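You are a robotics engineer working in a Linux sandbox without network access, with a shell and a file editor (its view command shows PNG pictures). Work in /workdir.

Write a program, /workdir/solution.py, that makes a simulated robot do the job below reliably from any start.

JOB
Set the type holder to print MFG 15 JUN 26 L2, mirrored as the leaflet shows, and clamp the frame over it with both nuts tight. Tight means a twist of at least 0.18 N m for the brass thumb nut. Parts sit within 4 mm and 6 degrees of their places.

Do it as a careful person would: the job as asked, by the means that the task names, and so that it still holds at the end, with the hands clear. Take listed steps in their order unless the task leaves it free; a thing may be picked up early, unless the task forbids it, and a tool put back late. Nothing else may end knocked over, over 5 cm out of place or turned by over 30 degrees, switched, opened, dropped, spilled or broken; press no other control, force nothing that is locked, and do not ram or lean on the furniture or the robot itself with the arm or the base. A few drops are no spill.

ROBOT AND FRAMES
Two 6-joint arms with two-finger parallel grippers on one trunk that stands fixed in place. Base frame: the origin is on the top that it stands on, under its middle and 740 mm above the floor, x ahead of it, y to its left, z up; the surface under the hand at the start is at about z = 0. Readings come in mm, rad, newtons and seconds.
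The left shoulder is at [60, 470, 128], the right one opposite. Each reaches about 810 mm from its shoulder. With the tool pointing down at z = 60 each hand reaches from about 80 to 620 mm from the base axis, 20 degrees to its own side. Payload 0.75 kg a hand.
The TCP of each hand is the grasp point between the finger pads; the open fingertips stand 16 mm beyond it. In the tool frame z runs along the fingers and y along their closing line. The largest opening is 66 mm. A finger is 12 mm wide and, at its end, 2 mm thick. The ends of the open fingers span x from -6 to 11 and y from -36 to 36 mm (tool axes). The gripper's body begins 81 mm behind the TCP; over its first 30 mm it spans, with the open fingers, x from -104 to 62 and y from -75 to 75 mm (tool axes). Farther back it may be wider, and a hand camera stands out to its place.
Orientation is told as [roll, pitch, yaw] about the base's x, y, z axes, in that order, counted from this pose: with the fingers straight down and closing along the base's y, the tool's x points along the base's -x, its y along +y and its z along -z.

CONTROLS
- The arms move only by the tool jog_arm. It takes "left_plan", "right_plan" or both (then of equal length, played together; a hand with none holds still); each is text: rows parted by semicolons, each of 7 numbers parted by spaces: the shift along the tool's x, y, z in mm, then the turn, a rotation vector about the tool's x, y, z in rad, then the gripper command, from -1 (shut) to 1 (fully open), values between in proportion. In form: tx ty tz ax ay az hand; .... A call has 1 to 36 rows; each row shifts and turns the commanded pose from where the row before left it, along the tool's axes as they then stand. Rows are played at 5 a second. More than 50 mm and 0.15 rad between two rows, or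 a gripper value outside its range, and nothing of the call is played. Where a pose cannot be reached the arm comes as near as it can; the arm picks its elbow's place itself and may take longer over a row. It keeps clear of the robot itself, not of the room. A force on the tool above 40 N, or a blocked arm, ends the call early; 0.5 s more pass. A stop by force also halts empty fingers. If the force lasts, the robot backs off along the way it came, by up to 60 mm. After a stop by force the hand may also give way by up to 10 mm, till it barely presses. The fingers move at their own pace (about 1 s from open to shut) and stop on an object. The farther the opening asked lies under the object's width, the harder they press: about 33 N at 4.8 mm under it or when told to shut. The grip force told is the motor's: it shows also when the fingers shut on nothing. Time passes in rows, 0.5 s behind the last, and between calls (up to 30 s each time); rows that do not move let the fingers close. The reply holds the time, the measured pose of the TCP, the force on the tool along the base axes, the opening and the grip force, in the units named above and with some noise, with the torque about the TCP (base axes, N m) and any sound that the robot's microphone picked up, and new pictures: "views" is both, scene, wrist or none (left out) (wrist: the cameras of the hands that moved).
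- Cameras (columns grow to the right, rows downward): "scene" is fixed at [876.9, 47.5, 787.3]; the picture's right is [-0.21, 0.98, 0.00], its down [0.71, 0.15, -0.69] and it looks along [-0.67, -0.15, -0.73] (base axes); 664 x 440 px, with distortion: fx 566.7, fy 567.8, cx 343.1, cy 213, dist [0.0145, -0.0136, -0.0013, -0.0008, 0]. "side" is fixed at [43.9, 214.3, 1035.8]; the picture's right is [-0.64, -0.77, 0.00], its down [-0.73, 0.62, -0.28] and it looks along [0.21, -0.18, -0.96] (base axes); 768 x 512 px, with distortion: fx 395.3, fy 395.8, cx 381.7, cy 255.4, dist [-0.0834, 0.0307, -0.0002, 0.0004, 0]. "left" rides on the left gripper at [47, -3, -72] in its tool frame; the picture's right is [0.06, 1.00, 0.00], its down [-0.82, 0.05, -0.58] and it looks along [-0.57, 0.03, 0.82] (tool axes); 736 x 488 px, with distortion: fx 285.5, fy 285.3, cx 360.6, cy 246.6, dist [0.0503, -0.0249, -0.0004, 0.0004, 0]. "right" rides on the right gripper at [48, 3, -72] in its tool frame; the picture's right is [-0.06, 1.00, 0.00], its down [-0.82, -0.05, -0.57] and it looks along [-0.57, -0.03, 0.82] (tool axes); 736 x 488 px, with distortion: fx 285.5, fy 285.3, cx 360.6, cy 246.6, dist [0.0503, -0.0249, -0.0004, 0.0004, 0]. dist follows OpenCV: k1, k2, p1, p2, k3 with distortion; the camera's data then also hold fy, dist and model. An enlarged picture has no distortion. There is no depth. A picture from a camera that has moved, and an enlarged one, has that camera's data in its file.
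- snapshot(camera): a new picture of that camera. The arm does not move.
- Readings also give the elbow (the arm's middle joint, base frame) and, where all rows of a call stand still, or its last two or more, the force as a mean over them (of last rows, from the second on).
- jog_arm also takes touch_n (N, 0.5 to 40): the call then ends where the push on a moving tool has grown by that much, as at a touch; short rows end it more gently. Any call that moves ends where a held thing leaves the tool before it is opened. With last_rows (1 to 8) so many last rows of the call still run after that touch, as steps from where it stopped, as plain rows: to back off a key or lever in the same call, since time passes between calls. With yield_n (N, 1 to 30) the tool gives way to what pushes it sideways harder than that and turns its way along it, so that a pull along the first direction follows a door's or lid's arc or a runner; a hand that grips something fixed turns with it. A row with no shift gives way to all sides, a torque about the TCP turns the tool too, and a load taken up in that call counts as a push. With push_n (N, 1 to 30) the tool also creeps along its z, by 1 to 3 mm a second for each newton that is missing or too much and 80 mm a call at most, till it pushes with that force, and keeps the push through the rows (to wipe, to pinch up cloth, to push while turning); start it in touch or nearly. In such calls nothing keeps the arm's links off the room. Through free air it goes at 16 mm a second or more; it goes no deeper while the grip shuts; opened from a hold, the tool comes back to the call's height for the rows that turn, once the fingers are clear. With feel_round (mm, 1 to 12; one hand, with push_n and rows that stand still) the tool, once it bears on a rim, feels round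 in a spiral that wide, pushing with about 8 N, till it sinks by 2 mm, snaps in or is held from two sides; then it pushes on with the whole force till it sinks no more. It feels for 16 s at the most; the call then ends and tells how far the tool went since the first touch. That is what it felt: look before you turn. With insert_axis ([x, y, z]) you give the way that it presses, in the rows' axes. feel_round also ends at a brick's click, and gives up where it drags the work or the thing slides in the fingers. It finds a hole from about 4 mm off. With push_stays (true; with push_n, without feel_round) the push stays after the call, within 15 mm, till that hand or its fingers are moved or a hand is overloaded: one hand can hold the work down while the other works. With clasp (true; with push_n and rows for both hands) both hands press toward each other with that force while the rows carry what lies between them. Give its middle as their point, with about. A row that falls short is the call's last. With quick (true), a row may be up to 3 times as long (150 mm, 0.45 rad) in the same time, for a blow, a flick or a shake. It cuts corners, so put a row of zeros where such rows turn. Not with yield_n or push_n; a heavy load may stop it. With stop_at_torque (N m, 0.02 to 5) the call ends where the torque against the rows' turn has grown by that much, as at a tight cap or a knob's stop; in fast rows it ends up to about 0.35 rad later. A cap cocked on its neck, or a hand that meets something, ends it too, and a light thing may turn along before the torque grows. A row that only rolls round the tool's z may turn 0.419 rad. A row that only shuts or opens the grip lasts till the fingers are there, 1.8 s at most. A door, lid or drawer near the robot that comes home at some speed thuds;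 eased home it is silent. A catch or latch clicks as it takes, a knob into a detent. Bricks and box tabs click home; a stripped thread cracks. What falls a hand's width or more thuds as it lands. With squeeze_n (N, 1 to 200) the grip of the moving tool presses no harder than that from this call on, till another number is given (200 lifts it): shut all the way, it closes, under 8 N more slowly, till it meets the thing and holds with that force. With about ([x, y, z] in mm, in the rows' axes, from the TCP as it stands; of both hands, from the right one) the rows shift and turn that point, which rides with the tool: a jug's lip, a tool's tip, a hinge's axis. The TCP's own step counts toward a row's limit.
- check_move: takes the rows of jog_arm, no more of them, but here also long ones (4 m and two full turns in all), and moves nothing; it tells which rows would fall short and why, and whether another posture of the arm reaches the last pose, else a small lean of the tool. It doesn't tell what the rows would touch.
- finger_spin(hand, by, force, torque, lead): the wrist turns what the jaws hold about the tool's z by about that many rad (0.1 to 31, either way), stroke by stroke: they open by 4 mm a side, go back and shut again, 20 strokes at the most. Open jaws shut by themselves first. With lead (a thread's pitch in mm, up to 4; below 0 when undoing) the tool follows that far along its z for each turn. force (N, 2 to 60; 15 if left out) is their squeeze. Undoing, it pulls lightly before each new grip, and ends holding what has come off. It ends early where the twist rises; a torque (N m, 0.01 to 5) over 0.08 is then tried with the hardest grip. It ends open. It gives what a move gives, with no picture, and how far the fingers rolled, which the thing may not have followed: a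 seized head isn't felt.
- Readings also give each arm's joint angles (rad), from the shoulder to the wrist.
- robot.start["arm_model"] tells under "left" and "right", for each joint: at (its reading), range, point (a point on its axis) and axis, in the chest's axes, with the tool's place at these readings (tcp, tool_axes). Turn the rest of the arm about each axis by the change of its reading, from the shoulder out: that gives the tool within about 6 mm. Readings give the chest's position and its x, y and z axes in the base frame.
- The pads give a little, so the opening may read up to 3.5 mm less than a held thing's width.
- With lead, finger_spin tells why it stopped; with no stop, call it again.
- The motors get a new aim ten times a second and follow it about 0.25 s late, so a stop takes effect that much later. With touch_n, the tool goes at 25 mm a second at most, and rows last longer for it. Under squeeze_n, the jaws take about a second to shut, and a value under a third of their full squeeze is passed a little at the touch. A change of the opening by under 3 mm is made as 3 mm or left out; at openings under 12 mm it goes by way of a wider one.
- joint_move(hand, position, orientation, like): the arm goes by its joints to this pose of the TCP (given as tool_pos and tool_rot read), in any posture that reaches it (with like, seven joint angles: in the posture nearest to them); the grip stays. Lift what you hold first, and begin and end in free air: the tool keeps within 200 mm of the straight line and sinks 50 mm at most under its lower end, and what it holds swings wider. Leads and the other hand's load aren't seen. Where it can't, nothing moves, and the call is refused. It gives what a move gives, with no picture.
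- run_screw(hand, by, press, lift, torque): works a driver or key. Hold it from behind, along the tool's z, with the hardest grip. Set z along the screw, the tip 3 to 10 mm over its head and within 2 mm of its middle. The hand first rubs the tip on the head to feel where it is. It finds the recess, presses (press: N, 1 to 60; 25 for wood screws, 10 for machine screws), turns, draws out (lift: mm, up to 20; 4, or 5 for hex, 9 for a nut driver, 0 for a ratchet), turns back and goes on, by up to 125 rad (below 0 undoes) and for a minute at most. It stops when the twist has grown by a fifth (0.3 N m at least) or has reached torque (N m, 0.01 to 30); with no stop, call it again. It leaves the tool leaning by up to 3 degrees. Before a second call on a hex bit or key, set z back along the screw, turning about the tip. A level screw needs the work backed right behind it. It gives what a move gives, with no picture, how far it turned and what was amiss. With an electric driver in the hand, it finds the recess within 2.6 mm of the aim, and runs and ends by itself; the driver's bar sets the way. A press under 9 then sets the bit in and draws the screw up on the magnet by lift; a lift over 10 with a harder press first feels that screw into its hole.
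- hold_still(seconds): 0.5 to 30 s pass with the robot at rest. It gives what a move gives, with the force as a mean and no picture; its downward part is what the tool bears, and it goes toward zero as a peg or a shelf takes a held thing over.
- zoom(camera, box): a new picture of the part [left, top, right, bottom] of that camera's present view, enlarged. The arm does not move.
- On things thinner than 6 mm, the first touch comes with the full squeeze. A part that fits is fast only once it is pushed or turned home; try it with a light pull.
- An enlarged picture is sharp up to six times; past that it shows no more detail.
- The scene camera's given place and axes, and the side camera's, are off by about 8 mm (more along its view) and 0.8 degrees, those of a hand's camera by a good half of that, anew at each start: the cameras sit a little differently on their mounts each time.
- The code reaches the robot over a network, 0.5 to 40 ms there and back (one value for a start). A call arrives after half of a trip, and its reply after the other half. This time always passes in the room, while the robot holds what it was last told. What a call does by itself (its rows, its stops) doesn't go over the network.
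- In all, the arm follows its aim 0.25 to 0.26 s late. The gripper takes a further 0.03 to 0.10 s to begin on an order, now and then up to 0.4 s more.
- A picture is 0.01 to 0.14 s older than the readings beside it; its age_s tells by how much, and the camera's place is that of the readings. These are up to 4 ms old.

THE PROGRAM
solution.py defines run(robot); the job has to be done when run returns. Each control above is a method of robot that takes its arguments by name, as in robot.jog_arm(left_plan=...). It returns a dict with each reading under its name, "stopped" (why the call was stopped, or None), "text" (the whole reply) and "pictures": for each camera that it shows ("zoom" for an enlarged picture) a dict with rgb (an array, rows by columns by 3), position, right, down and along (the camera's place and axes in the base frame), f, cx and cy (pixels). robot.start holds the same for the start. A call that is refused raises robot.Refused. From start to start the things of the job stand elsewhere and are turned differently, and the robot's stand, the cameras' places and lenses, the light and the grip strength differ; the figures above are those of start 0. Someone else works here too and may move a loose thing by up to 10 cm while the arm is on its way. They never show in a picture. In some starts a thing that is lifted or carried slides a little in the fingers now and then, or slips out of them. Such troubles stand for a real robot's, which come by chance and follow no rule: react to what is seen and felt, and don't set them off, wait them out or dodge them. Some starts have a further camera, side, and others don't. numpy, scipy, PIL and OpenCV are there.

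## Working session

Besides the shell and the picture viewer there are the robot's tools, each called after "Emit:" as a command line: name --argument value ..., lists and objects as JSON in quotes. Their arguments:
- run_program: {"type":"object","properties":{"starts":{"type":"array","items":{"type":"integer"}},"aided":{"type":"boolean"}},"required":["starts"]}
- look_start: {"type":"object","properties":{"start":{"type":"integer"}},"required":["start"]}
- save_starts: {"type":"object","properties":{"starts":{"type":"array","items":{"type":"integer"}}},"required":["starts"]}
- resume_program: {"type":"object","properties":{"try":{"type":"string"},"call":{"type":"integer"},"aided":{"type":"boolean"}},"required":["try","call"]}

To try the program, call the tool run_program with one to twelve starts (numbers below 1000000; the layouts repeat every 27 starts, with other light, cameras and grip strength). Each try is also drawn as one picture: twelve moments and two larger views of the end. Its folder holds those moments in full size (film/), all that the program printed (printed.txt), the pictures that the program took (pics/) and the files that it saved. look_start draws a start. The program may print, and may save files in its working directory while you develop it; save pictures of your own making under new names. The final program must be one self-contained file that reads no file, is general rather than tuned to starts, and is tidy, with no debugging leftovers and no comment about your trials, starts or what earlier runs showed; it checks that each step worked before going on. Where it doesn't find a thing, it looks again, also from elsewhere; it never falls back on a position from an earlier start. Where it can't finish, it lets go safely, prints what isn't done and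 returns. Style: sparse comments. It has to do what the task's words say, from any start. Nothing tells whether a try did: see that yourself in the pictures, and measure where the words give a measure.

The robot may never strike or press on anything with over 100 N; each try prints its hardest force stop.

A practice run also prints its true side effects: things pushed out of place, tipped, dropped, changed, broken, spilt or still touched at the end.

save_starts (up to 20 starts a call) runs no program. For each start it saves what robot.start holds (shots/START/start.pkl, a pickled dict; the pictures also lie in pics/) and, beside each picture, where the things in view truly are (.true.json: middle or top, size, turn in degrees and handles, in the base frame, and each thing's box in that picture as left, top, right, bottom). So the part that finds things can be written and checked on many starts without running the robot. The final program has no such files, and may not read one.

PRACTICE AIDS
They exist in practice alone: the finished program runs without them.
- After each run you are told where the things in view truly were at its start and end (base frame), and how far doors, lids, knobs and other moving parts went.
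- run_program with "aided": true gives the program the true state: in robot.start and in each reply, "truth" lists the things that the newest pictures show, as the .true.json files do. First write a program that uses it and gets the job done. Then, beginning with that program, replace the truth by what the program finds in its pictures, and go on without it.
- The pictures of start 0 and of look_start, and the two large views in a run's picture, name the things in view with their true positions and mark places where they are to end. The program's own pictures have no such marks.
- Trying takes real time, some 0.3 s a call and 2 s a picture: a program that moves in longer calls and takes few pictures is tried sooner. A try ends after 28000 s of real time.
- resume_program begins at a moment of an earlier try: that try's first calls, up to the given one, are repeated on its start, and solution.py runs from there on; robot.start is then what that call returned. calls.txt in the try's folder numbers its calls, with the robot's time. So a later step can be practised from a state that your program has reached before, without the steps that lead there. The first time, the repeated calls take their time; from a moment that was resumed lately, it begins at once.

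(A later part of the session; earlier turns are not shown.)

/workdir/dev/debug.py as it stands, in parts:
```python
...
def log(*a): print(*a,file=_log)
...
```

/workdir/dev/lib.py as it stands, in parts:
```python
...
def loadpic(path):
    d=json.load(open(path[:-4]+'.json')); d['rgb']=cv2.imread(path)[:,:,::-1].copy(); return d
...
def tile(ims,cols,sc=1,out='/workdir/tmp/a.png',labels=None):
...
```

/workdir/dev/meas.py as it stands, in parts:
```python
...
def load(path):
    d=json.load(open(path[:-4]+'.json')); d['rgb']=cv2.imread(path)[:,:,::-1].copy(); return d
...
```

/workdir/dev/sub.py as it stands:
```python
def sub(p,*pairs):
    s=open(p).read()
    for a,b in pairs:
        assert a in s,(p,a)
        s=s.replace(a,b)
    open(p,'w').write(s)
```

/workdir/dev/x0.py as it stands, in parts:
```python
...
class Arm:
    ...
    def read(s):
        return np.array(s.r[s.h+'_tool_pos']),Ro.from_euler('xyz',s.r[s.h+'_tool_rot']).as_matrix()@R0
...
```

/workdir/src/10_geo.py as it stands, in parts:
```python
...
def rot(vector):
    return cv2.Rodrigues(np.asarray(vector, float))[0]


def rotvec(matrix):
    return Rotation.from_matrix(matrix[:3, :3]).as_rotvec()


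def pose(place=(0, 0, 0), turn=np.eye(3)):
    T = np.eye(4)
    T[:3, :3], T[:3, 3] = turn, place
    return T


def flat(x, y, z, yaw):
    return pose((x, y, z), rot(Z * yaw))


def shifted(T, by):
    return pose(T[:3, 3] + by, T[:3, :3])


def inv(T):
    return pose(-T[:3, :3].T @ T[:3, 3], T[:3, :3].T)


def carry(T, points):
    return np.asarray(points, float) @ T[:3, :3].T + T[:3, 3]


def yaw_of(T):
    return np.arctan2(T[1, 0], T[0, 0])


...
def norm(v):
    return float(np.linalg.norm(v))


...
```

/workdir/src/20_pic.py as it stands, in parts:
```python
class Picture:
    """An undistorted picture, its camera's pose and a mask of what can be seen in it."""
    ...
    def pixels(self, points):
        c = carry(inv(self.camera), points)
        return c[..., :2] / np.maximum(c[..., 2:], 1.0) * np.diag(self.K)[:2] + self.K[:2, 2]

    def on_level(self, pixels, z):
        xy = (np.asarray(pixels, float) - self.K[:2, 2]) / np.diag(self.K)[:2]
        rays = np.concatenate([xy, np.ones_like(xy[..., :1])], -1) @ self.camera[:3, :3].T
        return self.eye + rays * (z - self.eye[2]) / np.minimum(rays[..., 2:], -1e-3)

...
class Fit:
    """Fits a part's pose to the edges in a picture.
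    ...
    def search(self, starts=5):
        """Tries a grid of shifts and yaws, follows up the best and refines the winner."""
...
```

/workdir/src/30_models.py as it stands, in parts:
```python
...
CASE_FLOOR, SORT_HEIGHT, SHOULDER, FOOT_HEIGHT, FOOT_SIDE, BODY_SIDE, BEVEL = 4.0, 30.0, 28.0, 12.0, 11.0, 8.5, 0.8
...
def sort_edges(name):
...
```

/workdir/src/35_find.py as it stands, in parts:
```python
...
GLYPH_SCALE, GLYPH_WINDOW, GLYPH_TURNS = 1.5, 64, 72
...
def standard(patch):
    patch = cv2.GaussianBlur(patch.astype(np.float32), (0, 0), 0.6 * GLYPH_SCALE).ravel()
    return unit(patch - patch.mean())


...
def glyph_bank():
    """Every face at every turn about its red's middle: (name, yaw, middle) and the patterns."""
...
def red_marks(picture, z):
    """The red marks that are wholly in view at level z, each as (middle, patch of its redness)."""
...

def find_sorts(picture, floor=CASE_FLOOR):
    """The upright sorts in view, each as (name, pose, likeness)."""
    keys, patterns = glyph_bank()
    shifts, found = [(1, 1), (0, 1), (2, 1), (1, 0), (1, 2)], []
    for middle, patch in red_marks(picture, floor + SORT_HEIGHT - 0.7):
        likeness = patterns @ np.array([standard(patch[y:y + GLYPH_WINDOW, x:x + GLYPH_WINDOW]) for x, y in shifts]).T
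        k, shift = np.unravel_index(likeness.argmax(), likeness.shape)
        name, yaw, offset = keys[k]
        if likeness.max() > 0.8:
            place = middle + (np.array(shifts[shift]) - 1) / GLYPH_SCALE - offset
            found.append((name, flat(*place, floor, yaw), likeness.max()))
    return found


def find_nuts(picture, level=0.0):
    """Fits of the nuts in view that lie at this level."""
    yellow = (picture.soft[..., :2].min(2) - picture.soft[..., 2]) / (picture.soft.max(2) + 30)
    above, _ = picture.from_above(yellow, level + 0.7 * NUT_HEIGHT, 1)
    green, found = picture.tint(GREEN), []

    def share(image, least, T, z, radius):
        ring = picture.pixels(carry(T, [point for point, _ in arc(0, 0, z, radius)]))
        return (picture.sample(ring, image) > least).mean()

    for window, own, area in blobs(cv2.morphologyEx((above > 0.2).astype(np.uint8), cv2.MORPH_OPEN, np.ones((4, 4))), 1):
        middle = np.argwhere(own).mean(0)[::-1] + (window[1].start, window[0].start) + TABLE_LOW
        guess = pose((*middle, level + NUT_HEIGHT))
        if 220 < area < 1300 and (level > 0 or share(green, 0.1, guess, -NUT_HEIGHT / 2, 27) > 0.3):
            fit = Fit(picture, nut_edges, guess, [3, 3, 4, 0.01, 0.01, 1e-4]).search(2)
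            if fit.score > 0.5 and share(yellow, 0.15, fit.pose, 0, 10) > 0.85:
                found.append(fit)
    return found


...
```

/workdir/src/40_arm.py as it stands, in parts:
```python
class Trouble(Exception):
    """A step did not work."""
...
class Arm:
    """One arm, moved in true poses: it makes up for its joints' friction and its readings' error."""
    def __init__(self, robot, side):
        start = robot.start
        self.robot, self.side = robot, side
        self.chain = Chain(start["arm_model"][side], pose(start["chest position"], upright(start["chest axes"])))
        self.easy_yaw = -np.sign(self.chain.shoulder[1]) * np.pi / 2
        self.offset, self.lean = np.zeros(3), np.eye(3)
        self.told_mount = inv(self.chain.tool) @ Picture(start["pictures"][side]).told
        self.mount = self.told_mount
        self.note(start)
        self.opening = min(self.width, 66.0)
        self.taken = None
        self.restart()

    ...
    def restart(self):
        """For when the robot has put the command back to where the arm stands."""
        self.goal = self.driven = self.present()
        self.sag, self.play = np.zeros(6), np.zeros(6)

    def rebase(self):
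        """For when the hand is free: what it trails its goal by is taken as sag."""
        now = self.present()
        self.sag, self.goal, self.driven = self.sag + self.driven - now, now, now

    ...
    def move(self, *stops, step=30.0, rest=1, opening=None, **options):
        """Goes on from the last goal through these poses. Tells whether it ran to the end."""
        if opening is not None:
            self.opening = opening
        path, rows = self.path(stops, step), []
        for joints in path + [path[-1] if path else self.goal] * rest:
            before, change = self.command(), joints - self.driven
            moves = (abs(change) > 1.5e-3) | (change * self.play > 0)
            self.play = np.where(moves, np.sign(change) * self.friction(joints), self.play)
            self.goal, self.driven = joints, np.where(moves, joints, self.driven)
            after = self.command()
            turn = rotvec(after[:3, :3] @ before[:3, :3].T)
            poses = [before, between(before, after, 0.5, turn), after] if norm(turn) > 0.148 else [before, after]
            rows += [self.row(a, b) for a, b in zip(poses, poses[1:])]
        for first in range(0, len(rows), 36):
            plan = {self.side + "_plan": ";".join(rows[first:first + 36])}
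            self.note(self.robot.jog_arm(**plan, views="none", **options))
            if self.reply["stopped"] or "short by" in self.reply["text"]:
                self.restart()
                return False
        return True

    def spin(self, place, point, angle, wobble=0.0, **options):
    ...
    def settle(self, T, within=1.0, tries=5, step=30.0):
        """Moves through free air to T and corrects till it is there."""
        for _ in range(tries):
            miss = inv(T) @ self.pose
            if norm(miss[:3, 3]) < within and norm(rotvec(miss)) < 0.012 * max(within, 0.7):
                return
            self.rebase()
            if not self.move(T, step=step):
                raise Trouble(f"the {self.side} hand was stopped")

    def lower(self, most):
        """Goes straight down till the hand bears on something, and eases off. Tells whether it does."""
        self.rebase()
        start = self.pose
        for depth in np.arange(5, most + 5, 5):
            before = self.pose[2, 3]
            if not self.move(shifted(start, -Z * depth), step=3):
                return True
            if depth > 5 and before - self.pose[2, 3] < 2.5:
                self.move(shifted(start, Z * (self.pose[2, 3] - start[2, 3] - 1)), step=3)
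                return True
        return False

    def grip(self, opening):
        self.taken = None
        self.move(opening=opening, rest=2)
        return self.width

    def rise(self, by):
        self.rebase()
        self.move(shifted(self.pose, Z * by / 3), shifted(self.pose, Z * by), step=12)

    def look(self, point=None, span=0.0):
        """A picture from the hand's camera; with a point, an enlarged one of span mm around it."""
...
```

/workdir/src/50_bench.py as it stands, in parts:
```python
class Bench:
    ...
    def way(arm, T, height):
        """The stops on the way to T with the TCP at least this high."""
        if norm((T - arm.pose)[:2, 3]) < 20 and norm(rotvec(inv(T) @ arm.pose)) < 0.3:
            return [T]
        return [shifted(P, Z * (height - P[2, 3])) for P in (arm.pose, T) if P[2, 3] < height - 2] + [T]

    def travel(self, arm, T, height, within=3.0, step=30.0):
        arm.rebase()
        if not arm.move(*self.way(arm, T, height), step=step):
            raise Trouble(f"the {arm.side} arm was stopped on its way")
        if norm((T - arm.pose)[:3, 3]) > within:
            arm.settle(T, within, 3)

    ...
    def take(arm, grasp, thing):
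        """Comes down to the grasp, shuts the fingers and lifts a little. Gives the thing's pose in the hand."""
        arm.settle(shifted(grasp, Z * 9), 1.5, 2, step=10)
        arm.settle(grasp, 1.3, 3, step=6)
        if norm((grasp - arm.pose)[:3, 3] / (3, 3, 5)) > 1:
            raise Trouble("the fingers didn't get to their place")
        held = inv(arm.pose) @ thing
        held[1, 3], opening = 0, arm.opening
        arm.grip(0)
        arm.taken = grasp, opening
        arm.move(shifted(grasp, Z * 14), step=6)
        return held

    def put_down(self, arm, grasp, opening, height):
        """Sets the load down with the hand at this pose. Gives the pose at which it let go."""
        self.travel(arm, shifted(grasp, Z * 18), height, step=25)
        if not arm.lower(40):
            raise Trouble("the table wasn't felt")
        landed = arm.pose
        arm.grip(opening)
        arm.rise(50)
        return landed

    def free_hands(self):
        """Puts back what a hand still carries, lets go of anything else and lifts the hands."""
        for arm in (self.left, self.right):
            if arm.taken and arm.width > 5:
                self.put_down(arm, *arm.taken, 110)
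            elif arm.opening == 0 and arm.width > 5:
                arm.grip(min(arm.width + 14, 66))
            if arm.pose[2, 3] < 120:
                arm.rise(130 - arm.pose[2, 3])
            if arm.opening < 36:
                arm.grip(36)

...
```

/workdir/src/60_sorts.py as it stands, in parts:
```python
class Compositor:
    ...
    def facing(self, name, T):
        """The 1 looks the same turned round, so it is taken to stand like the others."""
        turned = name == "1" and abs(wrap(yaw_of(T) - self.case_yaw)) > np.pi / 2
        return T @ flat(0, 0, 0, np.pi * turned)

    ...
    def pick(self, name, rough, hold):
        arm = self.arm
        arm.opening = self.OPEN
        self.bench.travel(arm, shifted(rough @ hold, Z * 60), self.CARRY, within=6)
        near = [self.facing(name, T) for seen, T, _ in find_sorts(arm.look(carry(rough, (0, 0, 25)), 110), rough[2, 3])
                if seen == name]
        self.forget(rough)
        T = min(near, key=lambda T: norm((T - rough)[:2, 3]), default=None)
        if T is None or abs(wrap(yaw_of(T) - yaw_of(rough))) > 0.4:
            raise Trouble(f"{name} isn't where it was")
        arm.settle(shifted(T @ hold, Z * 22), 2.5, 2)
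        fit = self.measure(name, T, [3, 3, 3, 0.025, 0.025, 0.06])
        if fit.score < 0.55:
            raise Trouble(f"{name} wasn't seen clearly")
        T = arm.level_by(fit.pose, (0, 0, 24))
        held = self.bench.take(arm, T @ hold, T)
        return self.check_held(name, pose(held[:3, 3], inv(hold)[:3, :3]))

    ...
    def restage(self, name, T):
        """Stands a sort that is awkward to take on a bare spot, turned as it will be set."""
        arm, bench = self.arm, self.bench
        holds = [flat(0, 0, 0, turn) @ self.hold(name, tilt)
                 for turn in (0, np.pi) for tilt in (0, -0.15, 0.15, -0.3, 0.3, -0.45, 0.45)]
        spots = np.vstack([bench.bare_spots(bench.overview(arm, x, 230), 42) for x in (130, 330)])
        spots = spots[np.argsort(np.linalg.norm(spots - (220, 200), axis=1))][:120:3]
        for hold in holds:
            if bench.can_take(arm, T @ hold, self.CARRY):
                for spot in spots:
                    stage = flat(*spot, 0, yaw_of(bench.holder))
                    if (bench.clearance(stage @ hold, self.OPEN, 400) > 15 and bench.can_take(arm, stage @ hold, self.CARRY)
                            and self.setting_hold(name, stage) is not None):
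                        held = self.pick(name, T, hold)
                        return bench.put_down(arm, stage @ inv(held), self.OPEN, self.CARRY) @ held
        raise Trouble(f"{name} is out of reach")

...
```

```bash
cd /workdir && cat src/80_nuts.py src/90_run.py dev/debug.py dev/resume.py dev/build.py dev/lib.py
```

```text
class Fitter:
    """Screws the nuts down, each with the arm on its side."""

    OPEN, CARRY, STROKE, TWIST = 44.0, 110.0, 4.5, 0.25

    def __init__(self, bench):
        self.bench = bench
        self.loose, self.fastened, self.tried = [], [], None

    def survey(self, wanted):
        """Looks the table over till so many loose nuts are known, each with the picture that shows it."""
        bench, self.loose = self.bench, []
        x, y = bench.holder[:2, 3]
        views = [(bench.right, x - 5, y - 50, 240), (bench.right, 210, -280, 300), (bench.right, 70, -220, 270),
                 (bench.right, 370, -280, 280), (bench.right, 130, -90, 260), (bench.right, x + 70, y - 60, 250),
                 (bench.left, x - 20, y + 130, 250), (bench.left, 80, 200, 270), (bench.left, 330, 250, 280)]
        for arm, *view in views:
            picture = bench.overview(arm, *view)
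            for rough in find_nuts(picture):
                if all(norm((rough.pose - T)[:2, 3]) > 24 for T, _ in self.loose):
                    for fit in find_nuts(arm.look(rough.pose[:3, 3], 110)):
                        if norm((fit.pose - rough.pose)[:2, 3]) < 10 and bench.beside_holder(fit.pose):
                            self.loose.append((pose((*rough.pose[:2, 3], NUT_HEIGHT)), picture))
            if len(self.loose) >= wanted:
                return
        if not self.loose:
            raise Trouble("no loose nut was found")

    @staticmethod
    def hold(yaw, tilt=0.0):
        """The hand's pose in a nut's frame, with the nut's middle between the fingertips."""
        return pointing((0, 0, -NUT_HEIGHT / 2), yaw, tilt) @ pose((3 - 6 * abs(tilt)) * Z - FINGERTIP)

    def best_hold(self, arm, T, picture, tilts, bend=0.8):
        """The hold that leaves the most room for the fingers and the hand, if there is one."""
        green, wall = picture.tint(GREEN), max(T[0, 3] + 35, 335)
        landing = np.array([(x, side * y, 0) for x in (-3, 10) for y in (21, 27, 33) for side in (-1, 1)])
        holds = []
        for tilt in tilts:
            for yaw in np.arange(24) * np.pi / 12:
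                grasp = T @ self.hold(yaw, tilt)
                spots = picture.pixels(carry(grasp, landing) * (1, 1, 0))
                bare = np.where(picture.shows(spots), picture.sample(spots, green) > 0.06, 0.7).mean()
                room = self.bench.clearance(grasp, self.OPEN, wall)
                if room > 2:
                    holds.append((min(room, 22) + 50 * bare - 25 * abs(tilt) + 2 * np.cos(yaw - arm.easy_yaw), yaw, tilt))
        return next((self.hold(yaw, tilt) for _, yaw, tilt in sorted(holds, reverse=True)
                     if self.bench.can_take(arm, T @ self.hold(yaw, tilt), self.CARRY, bend)), None)

    def measure(self, arm, guess, spread):
        fit = Fit(arm.look(carry(guess, (0, 0, -5)), 90), nut_edges, guess, spread).search(3)
        if fit.score < 0.4:
            raise Trouble("the nut wasn't seen clearly")
        return fit.pose

    def pick(self, arm, T, hold):
        arm.opening = self.OPEN
        self.bench.travel(arm, shifted(T @ hold, Z * 70), self.CARRY, 6)
        fit = min(find_nuts(arm.look(T[:3, 3], 140)), key=lambda fit: norm((fit.pose - T)[:2, 3]), default=None)
        if fit is None or norm((fit.pose - T)[:2, 3]) > 30:
            raise Trouble("the nut isn't where it was")
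        T = pose(fit.pose[:3, 3])
        arm.settle(shifted(T @ hold, Z * 24), 2.5, 2)
        T = pose(self.measure(arm, T, [3, 3, 3, 0.01, 0.01, 1e-4])[:3, 3])
        return self.check_held(arm, self.bench.take(arm, T @ hold, T))

    def check_held(self, arm, held):
        if not 21.5 < arm.width < 28:
            raise Trouble("the nut isn't in the fingers")
        return inv(arm.pose) @ self.measure(arm, arm.pose @ held, [2, 1.5, 2, 0.03, 0.03, 1e-4])

    def relay(self, arm, T, picture):
        """Brings a nut to where this arm can take it upright."""
        bench = self.bench
        leans = (-0.2, 0.2, -0.4, 0.4, -0.6, 0.6)
        for carrier, tilts in ((bench.other(arm), [0]), (arm, leans), (bench.other(arm), leans)):
            bench.clear_for(carrier)
            hold = self.best_hold(carrier, T, picture, tilts)
            if hold is not None:
                break
        else:
            raise Trouble("a nut is out of reach")
        tilt = -np.arcsin(hold[2, 0])
        aim = np.array([170, 0 if carrier is not arm else arm.chain.shoulder[1] * 0.4])
        for x in (150, bench.holder[0, 3] + 60):
            view = bench.overview(carrier, x, aim[1] + carrier.chain.shoulder[1] * 0.1)
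            spots = bench.bare_spots(view, 36)
            for spot in spots[np.argsort(np.linalg.norm((spots - aim) * (0.5, 1), axis=1))][:90:3]:
                stage = pose((*spot, NUT_HEIGHT))
                if arm.reaches(stage @ self.hold(arm.easy_yaw), bend=0.95):
                    landing = self.best_hold(carrier, stage, view, [tilt])
                    if landing is not None and bench.clearance(stage @ self.hold(0), self.OPEN, 999) > 8:
                        self.pick(carrier, T, hold)
                        bench.put_down(carrier, stage @ landing, self.OPEN, self.CARRY)
                        return stage, view
        raise Trouble("there is no room to hand a nut over")

    def start_thread(self, arm, stud, held):
        """Sets the nut on the stud, gives it its first turn and tries it with a light pull."""
        bench, top = self.bench, stud[:3, 3]
        yaw = min((0, np.pi), key=lambda yaw: (arm.chain.wound(arm.joints_for(pointing(top + 20 * Z, yaw))) + 2.6) % (2 * np.pi))

        def at(back, height):
            return pointing(top + Z * height, yaw) @ pose(-X * back - point)

        point = carry(held, (0, 0, -NUT_HEIGHT))
        bench.travel(arm, at(22, 50), self.CARRY, 8, step=25)
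        held = self.check_held(arm, held)
        point = carry(held, (0, 0, -NUT_HEIGHT))
        bench.sight_holder(arm, 6, carry(arm.pose @ held, nut_corners()), model=line_edges(bench.row, framed_edges))
        arm.settle(at(20, 15), 2.5, 2, step=10)
        nut = carry(arm.pose @ held, nut_corners())
        bench.sight_holder(arm, 2, nut, model=line_edges(bench.row, framed_edges))
        picture = arm.look(top, 60)
        fit = Fit(picture, stud_edges, stud, [1.5, 1.5, 0.3, 1e-4, 1e-4, 1e-4], free=picture.without(nut)).search(3)
        if fit.score > 0.4:
            arm.correct(stud @ inv(fit.pose))
        arm.settle(at(0, 11), 1.5, 2, step=8)
        arm.settle(at(0, 3.5), 0.9, 4, step=5)
        taken, arm.taken = arm.taken, None
        arm.move(at(0, -5), step=2)
        arm.spin(top - 5 * Z, point, min(2.7 - arm.chain.wound(arm.joints), self.STROKE), wobble=3)
        arm.move(pose(top + 8 * Z - arm.pose[:3, :3] @ point, arm.pose[:3, :3]), step=4)
        if not 21.5 < arm.width < 28:
            raise Trouble("the nut left the fingers")
        if carry(arm.pose, point)[2] - top[2] > 3:
            arm.taken = taken
            return False
        arm.move(pose(top - 2 * Z - arm.pose[:3, :3] @ point, arm.pose[:3, :3]), step=4)
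        return True

    def run_down(self, arm, stud):
        """Turns the nut stroke by stroke till two grips in a row end at the twist asked for."""
        place, resisted = stud[:3, 3] - 4 * Z, 0
        for _ in range(18):
            arm.grip(38)
            arm.rebase()
            arm.spin(place, FINGERTIP, -0.3 if resisted else -self.STROKE / 2 - arm.chain.wound(arm.joints))
            arm.settle(pointing(place, yaw_of(arm.pose @ pose(turn=FINGERS_DOWN))) @ pose(-FINGERTIP), 2.2, 2, step=5)
            if not 21.5 < arm.grip(0) < 28:
                raise Trouble("the nut isn't on its stud")
            arm.spin(place, FINGERTIP, 0.6 if resisted else self.STROKE, stop_at_torque=self.TWIST)
            resisted = resisted + 1 if "torque" in (arm.reply["stopped"] or "") else 0
            if resisted == 2:
                return
        raise Trouble("the nut didn't get tight")

    def nut_gap(self, arm, stud):
        """How far a nut on this stud is seen to stand above the frame; None if there is none."""
        bench, top = self.bench, stud[:3, 3]
        seat = shifted(stud, Z * (FRAME_THICKNESS + NUT_HEIGHT - STUD_HEIGHT))
        bench.clear_for(arm)
        bench.travel(arm, pointing(top + (-35, 0, 75), 0), 125, 8)
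        bench.sight_holder(arm, 8, carry(seat, nut_corners()), model=line_edges(bench.row, framed_edges))
        picture = arm.look(top, 90)
        for fit in find_nuts(picture, seat[2, 3] - NUT_HEIGHT + 3):
            ray = fit.pose[:3, 3] - picture.eye
            point = picture.eye + ray * ((top - picture.eye)[:2] @ ray[:2]) / (ray[:2] @ ray[:2])
            if norm((point - top)[:2]) < 5 and -6 < point[2] - seat[2, 3] < 14:
                return point[2] - seat[2, 3]
        return None

    def fetch(self, arm):
        bench = self.bench
        if not self.loose:
            self.survey(2 - len(self.fastened))
        self.loose.sort(key=lambda nut: nut[0][1, 3] * np.sign(arm.chain.shoulder[1]))
        T, picture = self.loose.pop()
        for bend in (0.98, 0.8):
            bench.clear_for(arm)
            hold = self.best_hold(arm, T, picture, [0], bend)
            if hold is not None:
                return self.pick(arm, T, hold)
            if bend > 0.8:
                T, picture = self.relay(arm, T, picture)
        raise Trouble("the nut is out of reach")

    def fasten(self, arm, u):
        stud = self.bench.in_holder(u, 0, STUD_HEIGHT)
        again, self.tried = self.tried == u, u
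        if again:
            self.loose = []
        if again and self.nut_gap(arm, stud) is not None:
            arm.grip(self.OPEN)
            for height in (30, 12, -4):
                arm.settle(pointing(stud[:3, 3] + Z * height, 0) @ pose(-FINGERTIP), 2, 3, step=10)
        else:
            held = self.fetch(arm)
            if not any(self.start_thread(arm, stud, held) for _ in range(4)):
                raise Trouble("the nut didn't take on its stud")
        self.run_down(arm, stud)
        arm.grip(38)
        arm.rise(60)
        gap = self.nut_gap(arm, stud)
        if gap is None or gap > 4:
            raise Trouble("the nut isn't down on the frame")
        self.fastened.append(u)


def persist(bench, step, tries=6):
    """Repeats a step till it works. Gives what went wrong last if it never does."""
    problem = None
    for bench.setbacks in range(tries):
        try:
            if problem:
                bench.free_hands()
            step()
            return None
        except Exception as error:
            problem = error
    return problem


def run(robot):
    bench = Bench(robot)
    compositor, framer, fitter = Compositor(bench), Framer(bench), Fitter(bench)
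    steps = [("finding the holder", bench.prepare),
             *((f"setting {name}", partial(compositor.step, k)) for k, name in enumerate(LINE)),
             ("laying the frame", framer.fit_frame),
             ("tightening the right nut", partial(fitter.fasten, bench.right, STUD_AT)),
             ("tightening the left nut", partial(fitter.fasten, bench.left, -STUD_AT))]
    for k, (_, step) in enumerate(steps):
        problem = persist(bench, step)
        if problem:
            print(f"Stopped: {problem}. Not done: {', '.join(name for name, _ in steps[k:])}.")
            break
    problem = persist(bench, bench.withdraw)
    if problem:
        print(f"The hands may not be clear: {problem}.")
import pickle,os,sys,time
np.set_printoptions(precision=1,suppress=True,linewidth=200)
os.makedirs('ov',exist_ok=True);_log=open('log.txt','w',buffering=1);_n=[0];_B=[];_M=[]
def log(*a): print(*a,file=_log)
def _where():
    f=sys._getframe(2);out=[]
    while f and len(out)<2:
        if f.f_code.co_name not in('_move','_search','search','<lambda>','<listcomp>','_grip','grip','measure'):out.append(f.f_code.co_name)
        f=f.f_back
    return '<'.join(out)
def _pp(T): return f'{T[:3,3]} {np.degrees(rotvec(T))}'
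_om=Arm.move
def _move(self,*stops,**k):
    q0=self.present();ok=_om(self,*stops,**k);goal=self.chain.forward(self.goal)
    miss=self.reading[:3,3]-goal[:3,3];r=np.degrees(rotvec(self.reading[:3,:3]@goal[:3,:3].T))
    log(f"{self.reply['clock']:.0f} {self.side[0]} {_where()} at{self.pose[:3,3]} miss{miss}{r} F{self.force} w{self.width}",'' if ok else 'STOP '+str(self.reply['stopped'])[:110]+f" M{self.reply[self.side+'_moment']}",*[l for l in self.reply['text'].split('\n') if not l.startswith(('left_','right_','chest','clock','left joints','right joints'))])
    if not ok and 'torque' not in str(self.reply['stopped']): print(f"{self.reply['clock']:.0f} {_where()} {str(self.reply['stopped']).split(':')[-1][:40] if 'left the' not in str(self.reply['stopped']) else 'SLIP'} {self.pose[:3,3].round()}")
    _M.append((self.side,_where(),q0,self.driven,self.sag,self.play,self.present()));return ok
Arm.move=_move
_os=Fit.search
def _search(self,*a,**k):
    _os(self,*a,**k);p=self.picture;_n[0]+=1;w=_where()
    if not w.startswith('calibrate'):
        im=p.rgb[:,:,::-1].copy();im[self.free==0]//=2
        try:
            for q in self.points(self.change,600)[1]: cv2.circle(im,(int(q[0]*16),int(q[1]*16)),14,(255,0,255),-1,cv2.LINE_AA,4)
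        except Exception: pass
        cv2.imwrite(f'ov/{_n[0]:03d}.jpg',im,[1,88])
        log(f"   fit{_n[0]} {w} s{self.score:.2f} n{self.count} d{self.change[:3]}{np.degrees(self.change[3:])} e{self.error[:3]}",'H:'+_pp(inv(_B[0].holder)@self.pose) if _B and _B[0].holder is not None and 'sight' not in w else '')
    return self
Fit.search=_search
_ob=Bench.__init__
def _bi(self,r): _ob(self,r);_B.append(self)
Bench.__init__=_bi
_ot=Trouble.__init__
def _ti(self,*a): _ot(self,*a);log('!!',*a)
Trouble.__init__=_ti
import traceback
_op=persist
def persist(bench,step,tries=6):
    def wrapped():
        log('##',getattr(step,'func',step).__name__,getattr(step,'args',[''])[-1])
        try: step()
        except Exception as e:
            print(f"{bench.left.reply['clock']:.0f}/{bench.right.reply['clock']:.0f} {type(e).__name__ if not isinstance(e,Trouble) else ''} {e}")
            log(traceback.format_exc() if not isinstance(e,Trouble) else '!!! '+str(e));raise
    r=_op(bench,wrapped,tries)
    pickle.dump((bench.holder,bench.row,[(a.offset,a.lean,a.mount) for a in(bench.left,bench.right)]),open(f'state{len(bench.row)}.pkl','wb'))
    return r
_og=Fitter.nut_gap
def _ng(s,*a):
    g=_og(s,*a);log('gap',g);return g
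Fitter.nut_gap=_ng
for _c in (Compositor,Framer,Fitter):
    def _w(o):
        def check_held(s,*a):
            h=o(s,*a);log('   held',h[:3,3],np.degrees(rotvec(h[:3,:3]@a[-1][:3,:3].T)));return h
        return check_held
    _c.check_held=_w(_c.check_held)
_run=run
def run(robot):
    try:_run(robot)
    finally: pickle.dump(_M,open('moves.pkl','wb'))
import pickle,os,re
class Wrap:
    def __init__(s,robot):
        s._r=robot;n=int(re.search(r'start(\d+)',os.getcwd()).group(1))
        s.start=dict(pickle.load(open(f'/workdir/shots/{n}/start.pkl','rb')))
        s.start.update({k:v for k,v in robot.hold_still(seconds=0.5).items() if k.startswith(('left_','right_'))})
    def __getattr__(s,k): return getattr(s._r,k)
def resumed(robot):
    w=Wrap(robot);b=Bench(w)
    for a in (b.left,b.right):
        width=a.width;a.width=66;a.calibrate(Picture(w.start['pictures'][a.side]));a.width=width
    return b
def keep(b):
    pickle.dump((b.holder,b.row,[(a.offset,a.lean,a.mount) for a in(b.left,b.right)]),open('state.pkl','wb'))
def restore(b,path):
    b.holder,b.row,arms=pickle.load(open(path,'rb'))
    for a,(a_o,a_l,a_m) in zip((b.left,b.right),arms): a.offset,a.lean,a.mount=a_o,a_l,a_m
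import glob,sys
s=''.join(open(f).read() for f in sorted(glob.glob('/workdir/src/*.py')))
for f in sys.argv[1:]: s+='\n\n'+open(f).read()
open('/workdir/solution.py','w').write(s)
import glob,pickle,json,sys,time
for _f in sorted(glob.glob('/workdir/src/*.py')): exec(compile(open(_f).read(),_f,'exec'))
np.set_printoptions(precision=2,suppress=True,linewidth=200)
def loadpic(path):
    d=json.load(open(path[:-4]+'.json')); d['rgb']=cv2.imread(path)[:,:,::-1].copy(); return d
def readpose(r,h): return pose(r[h+'_tool_pos'],Rotation.from_euler('xyz',r[h+'_tool_rot']).as_matrix()@FINGERS_DOWN)
def overlay(pic,items,im=None,col=(0,0,255)):
    if im is None:
        im=pic.rgb[:,:,::-1].copy()
    for model,T in items:
        for e in np.array(model(carry(inv(T),pic.eye)),float):
            P=carry(T,e[0]+(e[1]-e[0])*np.linspace(0,1,8)[:,None]);P=P[carry(inv(pic.camera),P)[:,2]>5]
            if len(P)>1: cv2.polylines(im,[np.round(np.clip(pic.pixels(P),-3000,3000)*16).astype(np.int32)],False,col,1,cv2.LINE_AA,4)
    return im
def tile(ims,cols,sc=1,out='/workdir/tmp/a.png',labels=None):
    ims=[cv2.resize(i,None,fx=sc,fy=sc,interpolation=cv2.INTER_AREA if sc<1 else cv2.INTER_CUBIC) for i in ims]
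    H=max(i.shape[0] for i in ims);W=max(i.shape[1] for i in ims);rows=(len(ims)+cols-1)//cols
    c=np.zeros((rows*H,cols*W,3),np.uint8)
    for k,i in enumerate(ims):
        i=np.ascontiguousarray(i)
        if labels: cv2.putText(i,str(labels[k]),(3,14),0,0.45,(0,255,255),1)
        c[k//cols*H:k//cols*H+i.shape[0],k%cols*W:k%cols*W+i.shape[1]]=i
    cv2.imwrite(out,c)
```

View /workdir/runs/027_start26/pics/022_zoom.png

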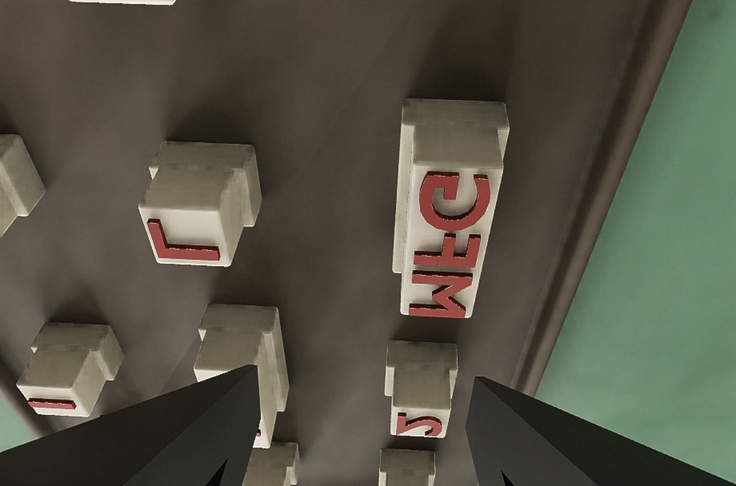

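```bash
cd /workdir && ls runs/027_start26/pics | head -50; head -60 runs/027_start26/log.txt | cut -c1-200; cat shots/26/pics/000_scene.true.json | head -c 1500
```

```text
000_left.json
000_left.png
000_right.json
000_right.png
000_scene.json
000_scene.png
000_side.json
000_side.png
002_right.json
002_right.png
005_scene.json
005_scene.png
007_left.json
007_left.png
010_left.json
010_left.png
011_zoom.json
011_zoom.png
012_zoom.json
012_zoom.png
013_zoom.json
013_zoom.png
014_zoom.json
014_zoom.png
016_left.json
016_left.png
017_zoom.json
017_zoom.png
018_zoom.json
018_zoom.png
022_zoom.json
022_zoom.png
026_left.json
026_left.png
027_zoom.json
027_zoom.png
028_zoom.json
028_zoom.png
029_zoom.json
029_zoom.png
030_zoom.json
030_zoom.png
031_zoom.json
031_zoom.png
032_zoom.json
032_zoom.png
034_left.json
034_left.png
035_zoom.json
035_zoom.png
## prepare 
3 r travel<park at[ 249.1 -340.5  240. ] miss[-0.9 -0.5  0. ][ 0.7 -0.2 -0.1] F[4.  4.2 4.1] w66.1 
6 l travel<park at[250.5 331.7 241.2] miss[0.5 1.7 1.2][-0.3 -0.3  0.2] F[ 4.6 -4.6  3.7] w66.1 
   fit10 find_bar<find_holder s0.96 n147 d[-18.3   3.9  10.4][ 0.4 -0.5 -0.8] e[3.5 2.9 3.6] 
   fit11 find_bar<find_holder s0.43 n99 d[ 0.8 12.7  3.6][ 0.1  0.7 -1.4] e[1.4 2.2 3.3] 
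10 l travel<locate_holder at[242.   -6.2 192.5] miss[-1.9 -0.5 -7.5][ 1.1 -0.3 -0.2] F[-4.8 14.5 -5. ] w66.1 
   fit12 find_bar<find_holder s0.94 n355 d[-5.9  7.3  6.4][-6.5 -3.   1.7] e[0.2 0.  0.2] 
   fit13 find_bar<find_holder s0.35 n141 d[-9.  10.2 23. ][-1.9 -0.5  1.1] e[0.3 0.2 0.6] 
   fit14 find_bar<find_holder s0.47 n182 d[30.4  3.7  1.5][-2.4 -2.6  6.3] e[0.7 0.1 0.7] 
## step 0
13 l travel<overview at[168.5 249.5 223.7] miss[-1.5 -0.5  3.7][-0.6 -0.   0.2] F[ 1.6 -6.   4.4] w36.0 
16 l travel<overview at[301.1 250.3 219.3] miss[ 1.1  0.3 -0.7][-0.2  0.1  0.1] F[-6.6  3.6 -4.3] w36.0 
20 l travel<pick at[252.6 260.9  98.7] miss[ 0.  -0.2  1.5][-0.3 -0.1 -0.1] F[ 0.1 -1.5  3.4] w36.0 
!! MFG isn't where it was
!!! MFG isn't where it was
21 l rise<free_hands at[252.6 260.8 128.2] miss[ 0.5  1.3 -1.8][ 0.1  0.4 -0.3] F[-0.2 -0.3 -4.4] w36.0 
## step 0
25 l travel<overview at[183.9 268.2 220.4] miss[1.4 1.7 0.4][-0.  -0.4  0.2] F[-1.9  5.1 -4. ] w36.0 
28 l travel<overview at[303.5 258.4 220.1] miss[-0.8 -0.8  0.1][ 0.1 -0.1  0.2] F[-7.2  4.3 -4.3] w36.0 
32 l travel<pick at[254.7 256.8  99.1] miss[ 0.7 -1.1  1.9][ 0.  -0.1  0. ] F[ 0.2 -1.4  3.8] w36.0 
!! MFG isn't where it was
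!!! MFG isn't where it was
33 l rise<free_hands at[254.  257.8 129. ] miss[-0.6  2.5 -1. ][-0.2  0.2 -0.4] F[ 0.  -0.7 -5.7] w36.0 
## step 0
37 l travel<overview at[171.6 267.3 219.4] miss[-0.1 -0.1 -0.6][ 0.1 -0.4  0.2] F[-1.6  5.9 -4.8] w36.0 
40 l travel<overview at[315.1 232.1 219.2] miss[ 2.5  2.  -0.8][-0.   0.1  0.2] F[-6.2  4.7 -4.5] w36.0 
44 l travel<pick at[253.1 257.2  99.1] miss[-0.  -2.   1.9][-0.3 -0.2 -0.3] F[ 0.9 -1.7  4. ] w36.0 
!! MFG isn't where it was
!!! MFG isn't where it was
45 l rise<free_hands at[253.  257.6 128.7] miss[-0.1  1.7 -1.3][ 0.2  0.2 -0.2] F[ 0.  -1.  -5.2] w36.0 
## step 0
49 l travel<overview at[183.5 231.1 220.2] miss[-0.8 -0.2  0.2][ 0.1 -0.5  0.2] F[-1.6  5.5 -4.3] w36.0 
52 l travel<overview at[311.3 237.6 220.3] miss[2.1 0.6 0.3][-0.   0.2  0.2] F[-7.1  3.9 -4.4] w36.0 
56 l travel<pick at[252.  261.1  98.8] miss[-0.5 -0.3  1.6][-0.1  0.  -0.1] F[ 0.1 -2.   4.1] w36.0 
!! MFG isn't where it was
!!! MFG isn't where it was
58 l rise<free_hands at[252.4 262.4 127.9] miss[ 0.6  2.6 -2.1][-0.1  0.   0.3] F[-0.2 -1.3 -3.7] w36.0 
## step 0
62 l travel<overview at[183.4 251.2 220.4] miss[-1.1 -0.5  0.4][ 0.1 -0.2 -0.2] F[-1.7  4.8 -3.1] w36.0 
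64 l travel<overview at[292.9 250.3 220.8] miss[0.9 3.4 0.8][0.1 0.1 0.1] F[-6.1  3.7 -4.2] w36.0 
68 l travel<pick at[254.  256.7  99.5] miss[ 0.8 -2.6  2.3][-0.5  0.1  0. ] F[-0.2 -1.5  4.1] w36.0 
!! MFG isn't where it was
!!! MFG isn't where it was
70 l rise<free_hands at[254.1 258.9 127.4] miss[ 0.3  3.5 -2.6][ 0.4 -0.2  0.5] F[ 0.9  1.3 -4.9] w36.0 
## step 0
74 l travel<overview at[149.9 234.3 220.3] miss[-1.2 -0.7  0.3][ 0.3 -0.3 -0.8] F[-0.4  5.7 -4.4] w36.0 
76 l travel<overview at[307.  257.6 219.8] miss[ 0.2  1.7 -0.2][-0.   0.4  0.6] F[-6.9  3.5 -4.8] w36.0 
81 l travel<pick at[252.2 264.2  99.3] miss[ 1.8 -1.   2.1][-0.5 -0.4 -0.1] F[ 0.  -2.4  3. ] w36.0 
!! MFG isn't where it was
!!! MFG isn't where it was
## withdraw 
82 l rise<free_hands at[252.  266.5 129.5] miss[-0.2  3.6 -0.5][ 0.3  0.  -0.4] F[ 1.1 -0.9 -5.6] w36.0 
85 l travel<park at[250.6 328.8 239.2] miss[ 0.6 -1.2 -0.8][-0.3  0.1  0.2] F[-5.1  2.5 -4.4] w36.0 
86 r travel<park at[ 250.  -341.5  238.1] miss[ 0.  -1.5 -1.9][-0.   0.3 -0.1] F[-3.8 -3.5 -4.5] w66.1 
{"time_s": 0.0, "things": [{"name": "mfg type", "centre": [263.0, 264.0, 19.0], "size": [36.0, 22.0, 30.0], "yaw": -91.0, "tilt": 0, "foot_top_z": [4.0, 34.0], "box": [172, 301, 201, 332]}, {"name": "figure one type", "centre": [149.0, 209.0, 19.0], "size": [14.0, 22.0, 30.0], "yaw": -91.0, "tilt": 0, "foot_top_z": [4.0, 34.0], "box": [256, 319, 272, 342]}, {"name": "figure five type", "centre": [204.0, 149.0, 19.0], "size": [14.0, 22.0, 30.0], "yaw": -91.0, "tilt": 0, "foot_top_z": [4.0, 34.0], "box": [258, 281, 274, 302]}, {"name": "june type", "centre": [208.0, 323.0, 19.0], "size": [36.0, 22.0, 30.0], "yaw": -91.0, "tilt": 0, "foot_top_z": [4.0, 34.0], "box": [161, 342, 194, 377]}, {"name": "figure two type", "centre": [152.0, 325.0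, 19.0], "size": [14.0, 22.0, 30.0], "yaw": -91.0, "tilt": 0, "foot_top_z": [4.0, 34.0], "box": [193, 367, 213, 394]}, {"name": "figure six type", "centre": [260.0, 148.0, 19.0], "size": [14.0, 22.0, 30.0], "yaw": -91.0, "tilt": 0, "foot_top_z": [4.0, 34.0], "box": [236, 266, 251, 286]}, {"name": "letter l type", "centre": [207.0, 265.0, 19.0], "size": [14.0, 22.0, 30.0], "yaw": -91.0, "tilt": 0, "foot_top_z": [4.0, 34.0], "box": [201, 323, 219, 346]}, {"name": "figure two type", "centre": [261.0, 206.0, 19.0], "size": [14.0, 22.0, 30.0], "yaw": -91.0, "tilt": 0, "foot_top_z": [4.0, 34.0], "box": [208, 285, 224, 306]}, {"name": "clamp frame", "centre": [303.0, -351.0, 17.0], "size": [252.0, 40.0, 5.0], "yaw": -107.0, "tilt": 0, "foot_top_z": [1
```

```bash
cd /workdir && cat > tmp/q1.py <<'E'
exec(open('dev/lib.py').read())
d=loadpic('runs/027_start26/pics/022_zoom.png');p=Picture(d)
H=pickle.load(open('runs/027_start26/state0.pkl','rb'));off,lean,mount=H[2][0]
print(off,np.degrees(rotvec(lean)))
st=pickle.load(open('shots/26/start.pkl','rb'))
class R: start=st
a=Arm(R,'left');a.offset,a.lean,a.mount=off,lean,mount
a.reading=p.told@inv(a.told_mount);p.camera=a.pose@a.mount
keys,patterns=glyph_bank()
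ims=[]
for dz in(-12,-8,-4,0,4,8,12):
  out=[]
  for middle,patch in red_marks(p,34-0.7+dz):
    l=patterns@standard(patch[1:65,1:65]);out.append((keys[l.argmax()][0],round(float(l.max()),2),middle.round()))
    if dz==0: ims.append(cv2.cvtColor((patch*300).clip(0,255).astype(np.uint8),cv2.COLOR_GRAY2BGR))
  print(dz,out)
tile(ims,4,3)
E
python3 tmp/q1.py
```

```text
[ 0.   -0.   -2.09] [ 2.92 -6.53 -2.49]
-12 [('2', 0.79, array([277., 163.])), ('1', 0.9, array([142., 166.])), ('MFG', 0.5, array([274., 239.])), ('L', 0.92, array([204., 237.]))]
-8 [('2', 0.83, array([276., 169.])), ('1', 0.92, array([145., 172.])), ('MFG', 0.56, array([273., 242.])), ('L', 0.95, array([206., 240.]))]
-4 [('2', 0.87, array([275., 175.])), ('1', 0.94, array([149., 177.])), ('MFG', 0.64, array([272., 245.])), ('L', 0.97, array([207., 243.]))]
0 [('2', 0.91, array([274., 180.])), ('1', 0.95, array([153., 183.])), ('MFG', 0.73, array([271., 248.])), ('L', 0.98, array([209., 246.]))]
4 [('2', 0.94, array([273., 186.])), ('1', 0.96, array([156., 188.])), ('MFG', 0.82, array([270., 251.])), ('L', 0.99, array([210., 249.]))]
8 [('2', 0.96, array([272., 191.])), ('1', 0.97, array([160., 194.])), ('MFG', 0.9, array([269., 254.])), ('L', 0.99, array([212., 252.]))]
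12 [('2', 0.97, array([271., 197.])), ('1', 0.98, array([163., 199.])), ('MFG', 0.94, array([269., 257.])), ('L', 0.98, array([213., 255.]))]
```

```bash
cd /workdir && for d in runs/026_* runs/027_*; do echo "== $d $(grep -c 'short by' $d/log.txt) $(grep -m1 -o 'finger_force[^,]*' $d/calls.txt)"; python3 - "$d" <<'E'
import sys,re,numpy as np
prev=None;last=''
for l in open(sys.argv[1]+'/log.txt'):
    if l.startswith('##'): step=l.strip();prev=None
    if 'take<' in l: prev=None
    if l.startswith('   held'):
        v=np.array(re.findall(r'-?\d+\.\d*',l),float)
        if (prev is not None and (np.abs(v[:3]-prev[:3]).max()>1.5 or np.abs(v[3:]).max()>3)) or np.abs(v[3:]).max()>5: print(step,last[:6],prev,v)
        prev=v
    elif re.match(r'\d',l):
        last=l
        if 'left the' in l and 'run_down' not in l: print(step,l[:110])
E
done; cat dev/e7.py; ls runs | tail -8
```

```text
== runs/026_start1 0 
== runs/026_start5 0 
== runs/026_start6 0 
## fasten 112.0 400 r take<pick at[ 155.8 -348.6   30.6] miss[-0.  0. -0.][0. 0. 0.] F[ 0.5 -1.1  0.1] w0.0 STOP stopped in ro
## fasten -112.0 687 l travel<start_thread at[198.8 -71.1 109.5] miss[ 0. -0.  0.][ 0. -0.  0.] F[ 1.9 -9.5  3.7] w0.0 STOP sto
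== runs/027_start12 0 
## step 6 247 l  [ 3.   0.2 32.6 -0.  -0.2 -0.1] [ 2.  -0.1 36.2 -0.2  3.6 -0.1]
## fasten 112.0 410 r  [ 2.9  0.6  7.4  0.2 -0.4  0. ] [ 0.9  0.4  7.4 -0.3  0.6 -0. ]
## fasten -112.0 638 l  [ 4.3 -0.6  8.5  0.  -0.1 -0. ] [ 2.3 -0.   8.9  0.3  0.2  0. ]
== runs/027_start14 0 
== runs/027_start19 0 
## fit_frame 350 r  [ 2.5  0.5  7.7  0.  -0.2  0.1] [ 2.2  0.2 12.  -0.1 -0.3 -0.1]
## fit_frame 364 r lay<<genexpr> at[233.8 -48.3  62.9] miss[ 0.  0. -0.][0. 0. 0.] F[-0.8 -2.2 -1.6] w15.8 STOP stopped in 
== runs/027_start22 0 
== runs/027_start26 0 
== runs/027_start33 0 
== runs/027_start7 0 
## step 6 244 l  [ 4.3  0.  32.7  0.4 -0.4 -0.1] [ 5.2  0.1 35.6 -0.4  3.  -0. ]
== runs/027_start9 0 
def run(robot):
    b=resumed(robot);restore(b,'/workdir/tmp/s7.pkl');a=b.right
    a.opening=38
    P=a.pose;place=carry(P,FINGERTIP);print(place)
    def nut():
        r=robot.snapshot(camera='right')
        t=r['truth'];t=t['things'] if isinstance(t,dict) else t
        return [x for x in t if 'nut' in x['name'] and x['centre'][2]>30]
    def st(tag):
        n=nut();print(tag,f"q6 {a.joints[5]:.3f} tip {carry(a.pose,FINGERTIP)-place} M {a.reply['right_moment'][2]} w {a.width} ff {a.reply['right_finger_force']}",n[0]['yaw'] if n else None)
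    a.grip(0);st('grip')

    for k in range(34):
        a.spin(place,FINGERTIP,0.125,rest=2);st(k)
        if a.width<20:break
027_start19
027_start22
027_start26
027_start33
027_start7
027_start9
028_start7
029_start7
```

```bash
cd /workdir && cp -r src tmp/src_v1 && cat > tmp/ed1.py <<'E'
exec(open('dev/sub.py').read())
sub('src/35_find.py',
('''def find_sorts(picture, floor=CASE_FLOOR):
    """The upright sorts in view, each as (name, pose, likeness)."""
    keys, patterns = glyph_bank()
    shifts, found = [(1, 1), (0, 1), (2, 1), (1, 0), (1, 2)], []
    for middle, patch in red_marks(picture, floor + SORT_HEIGHT - 0.7):
        likeness = patterns @ np.array([standard(patch[y:y + GLYPH_WINDOW, x:x + GLYPH_WINDOW]) for x, y in shifts]).T
        k, shift = np.unravel_index(likeness.argmax(), likeness.shape)
        name, yaw, offset = keys[k]
        if likeness.max() > 0.8:
            place = middle + (np.array(shifts[shift]) - 1) / GLYPH_SCALE - offset
            found.append((name, flat(*place, floor, yaw), likeness.max()))
    return found
''','''def find_sorts(picture, floors=(CASE_FLOOR,)):
    """The upright sorts in view, each as (name, pose, likeness), on the floor that fits it best."""
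    keys, patterns = glyph_bank()
    shifts, found = [(1, 1), (0, 1), (2, 1), (1, 0), (1, 2)], []
    for floor in floors:
        for middle, patch in red_marks(picture, floor + SORT_HEIGHT - 0.7):
            likeness = patterns @ np.array([standard(patch[y:y + GLYPH_WINDOW, x:x + GLYPH_WINDOW]) for x, y in shifts]).T
            k, shift = np.unravel_index(likeness.argmax(), likeness.shape)
            name, yaw, offset = keys[k]
            if likeness.max() > 0.8:
                place = middle + (np.array(shifts[shift]) - 1) / GLYPH_SCALE - offset
                found.append((name, flat(*place, floor, yaw), likeness.max()))
    found.sort(key=lambda sort: -sort[2])
    faces = [picture.on_level(picture.pixels(carry(T, Z * SORT_HEIGHT)), SORT_HEIGHT) for _, T, _ in found]
    return [sort for k, sort in enumerate(found) if all(norm(faces[k] - face) > 8 for face in faces[:k])]
'''),
("if fit.score > 0.5 and share(yellow","if fit.score > (0.3 if level > 0 else 0.5) and share(yellow"))
sub('src/40_arm.py',
('''        self.opening = min(self.width, 66.0)
''','''        self.opening = self.opened = min(self.width, 66.0)
'''),
('''        """Goes on from the last goal through these poses. Tells whether it ran to the end."""
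        if opening is not None:
            self.opening = opening
''','''        """Goes on from the last goal through these poses. With options, a stop is no trouble and is told."""
        if opening is not None:
            self.opened, self.opening = self.opening or self.opened, opening
'''),
('''            if self.reply["stopped"] or "short by" in self.reply["text"]:
                self.restart()
                return False
        return True
''','''            stop = self.reply["stopped"] or ("short of its goal" if "short by" in self.reply["text"] else "")
            if "left the tool" in stop or self.width < 5:
                stop, self.taken = stop or ("empty" if self.taken else ""), None
            if stop:
                self.restart()
                if not options:
                    raise Trouble(f"the {self.side} hand: {stop}")
                break
        return stop
'''),
('''            self.rebase()
            if not self.move(T, step=step):
                raise Trouble(f"the {self.side} hand was stopped")
''','''            self.rebase()
            self.move(T, step=step)
'''),
('''            if not self.move(shifted(start, -Z * depth), step=3):
                return True
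''','''            self.move(shifted(start, -Z * depth), step=3)
'''),
('''        for first in range(0, len(rows), 36):
''','''        stop = ""
        for first in range(0, len(rows), 36):
'''))
sub('src/50_bench.py',
('''        if not arm.move(*self.way(arm, T, height), step=step):
            raise Trouble(f"the {arm.side} arm was stopped on its way")
''','''        arm.move(*self.way(arm, T, height), step=step)
'''),
('''        held[1, 3], opening = 0, arm.opening
        arm.grip(0)
        arm.taken = grasp, opening
''','''        held[1, 3] = 0
        arm.grip(0)
        arm.taken = grasp
'''),
('''    def put_down(self, arm, grasp, opening, height):''','''    def put_down(self, arm, grasp, height):'''),
('''        arm.grip(opening)
        arm.rise(50)''','''        arm.grip(arm.opened)
        arm.rise(50)'''),
('''            if arm.taken and arm.width > 5:
                self.put_down(arm, *arm.taken, 110)
            elif arm.opening == 0 and arm.width > 5:
                arm.grip(min(arm.width + 14, 66))
''','''            if arm.taken is not None:
                self.put_down(arm, arm.taken, 110)
            elif arm.opening == 0:
                arm.grip(arm.opened)
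'''))
sub('src/40_arm.py',('''stop or ("empty" if self.taken else ""), None''','''stop or ("" if self.taken is None else "nothing is held"), None'''))
sub('src/60_sorts.py',
('''        near = [self.facing(name, T) for seen, T, _ in find_sorts(arm.look(carry(rough, (0, 0, 25)), 110), rough[2, 3])
                if seen == name]
''','''        picture = arm.look(carry(rough, (0, 0, 25)), 130)
        near = [self.facing(name, T) for seen, T, _ in find_sorts(picture, rough[2, 3] + np.array([0, -10, 10])) if seen == name]
'''),
('''        arm.settle(shifted(T @ hold, Z * 22), 2.5, 2)
''','''        fit = Fit(picture, sort_edges(name), T, [3, 3, 5, 0.04, 0.04, 0.06], (0, 0, SORT_HEIGHT)).search(3)
        if fit.score > 0.55:
            T = pose(fit.pose[:3, 3], rot(Z * yaw_of(fit.pose)))
        arm.settle(shifted(T @ hold, Z * 22), 2.5, 2)
'''),
("bench.put_down(arm, stage @ inv(held), self.OPEN, self.CARRY)","bench.put_down(arm, stage @ inv(held), self.CARRY)"))
sub('src/80_nuts.py',
("bench.put_down(carrier, stage @ landing, self.OPEN, self.CARRY)","bench.put_down(carrier, stage @ landing, self.CARRY)"))
E
python3 tmp/ed1.py; cat dev/sub.py; grep -n "arm.opening = \|\.opened" src/*.py
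```

```text
def sub(p,*pairs):
    s=open(p).read()
    for a,b in pairs:
        assert a in s,(p,a)
        s=s.replace(a,b)
    open(p,'w').write(s)
src/40_arm.py:92:        self.opening = self.opened = min(self.width, 66.0)
src/40_arm.py:190:            self.opened, self.opening = self.opening or self.opened, opening
src/50_bench.py:78:        arm.grip(arm.opened)
src/50_bench.py:88:                arm.grip(arm.opened)
src/60_sorts.py:66:        arm.opening = self.OPEN
src/60_sorts.py:166:        arm.opening = self.OPEN
src/70_frame.py:29:        arm.opening = self.OPEN
src/80_nuts.py:59:        arm.opening = self.OPEN
```

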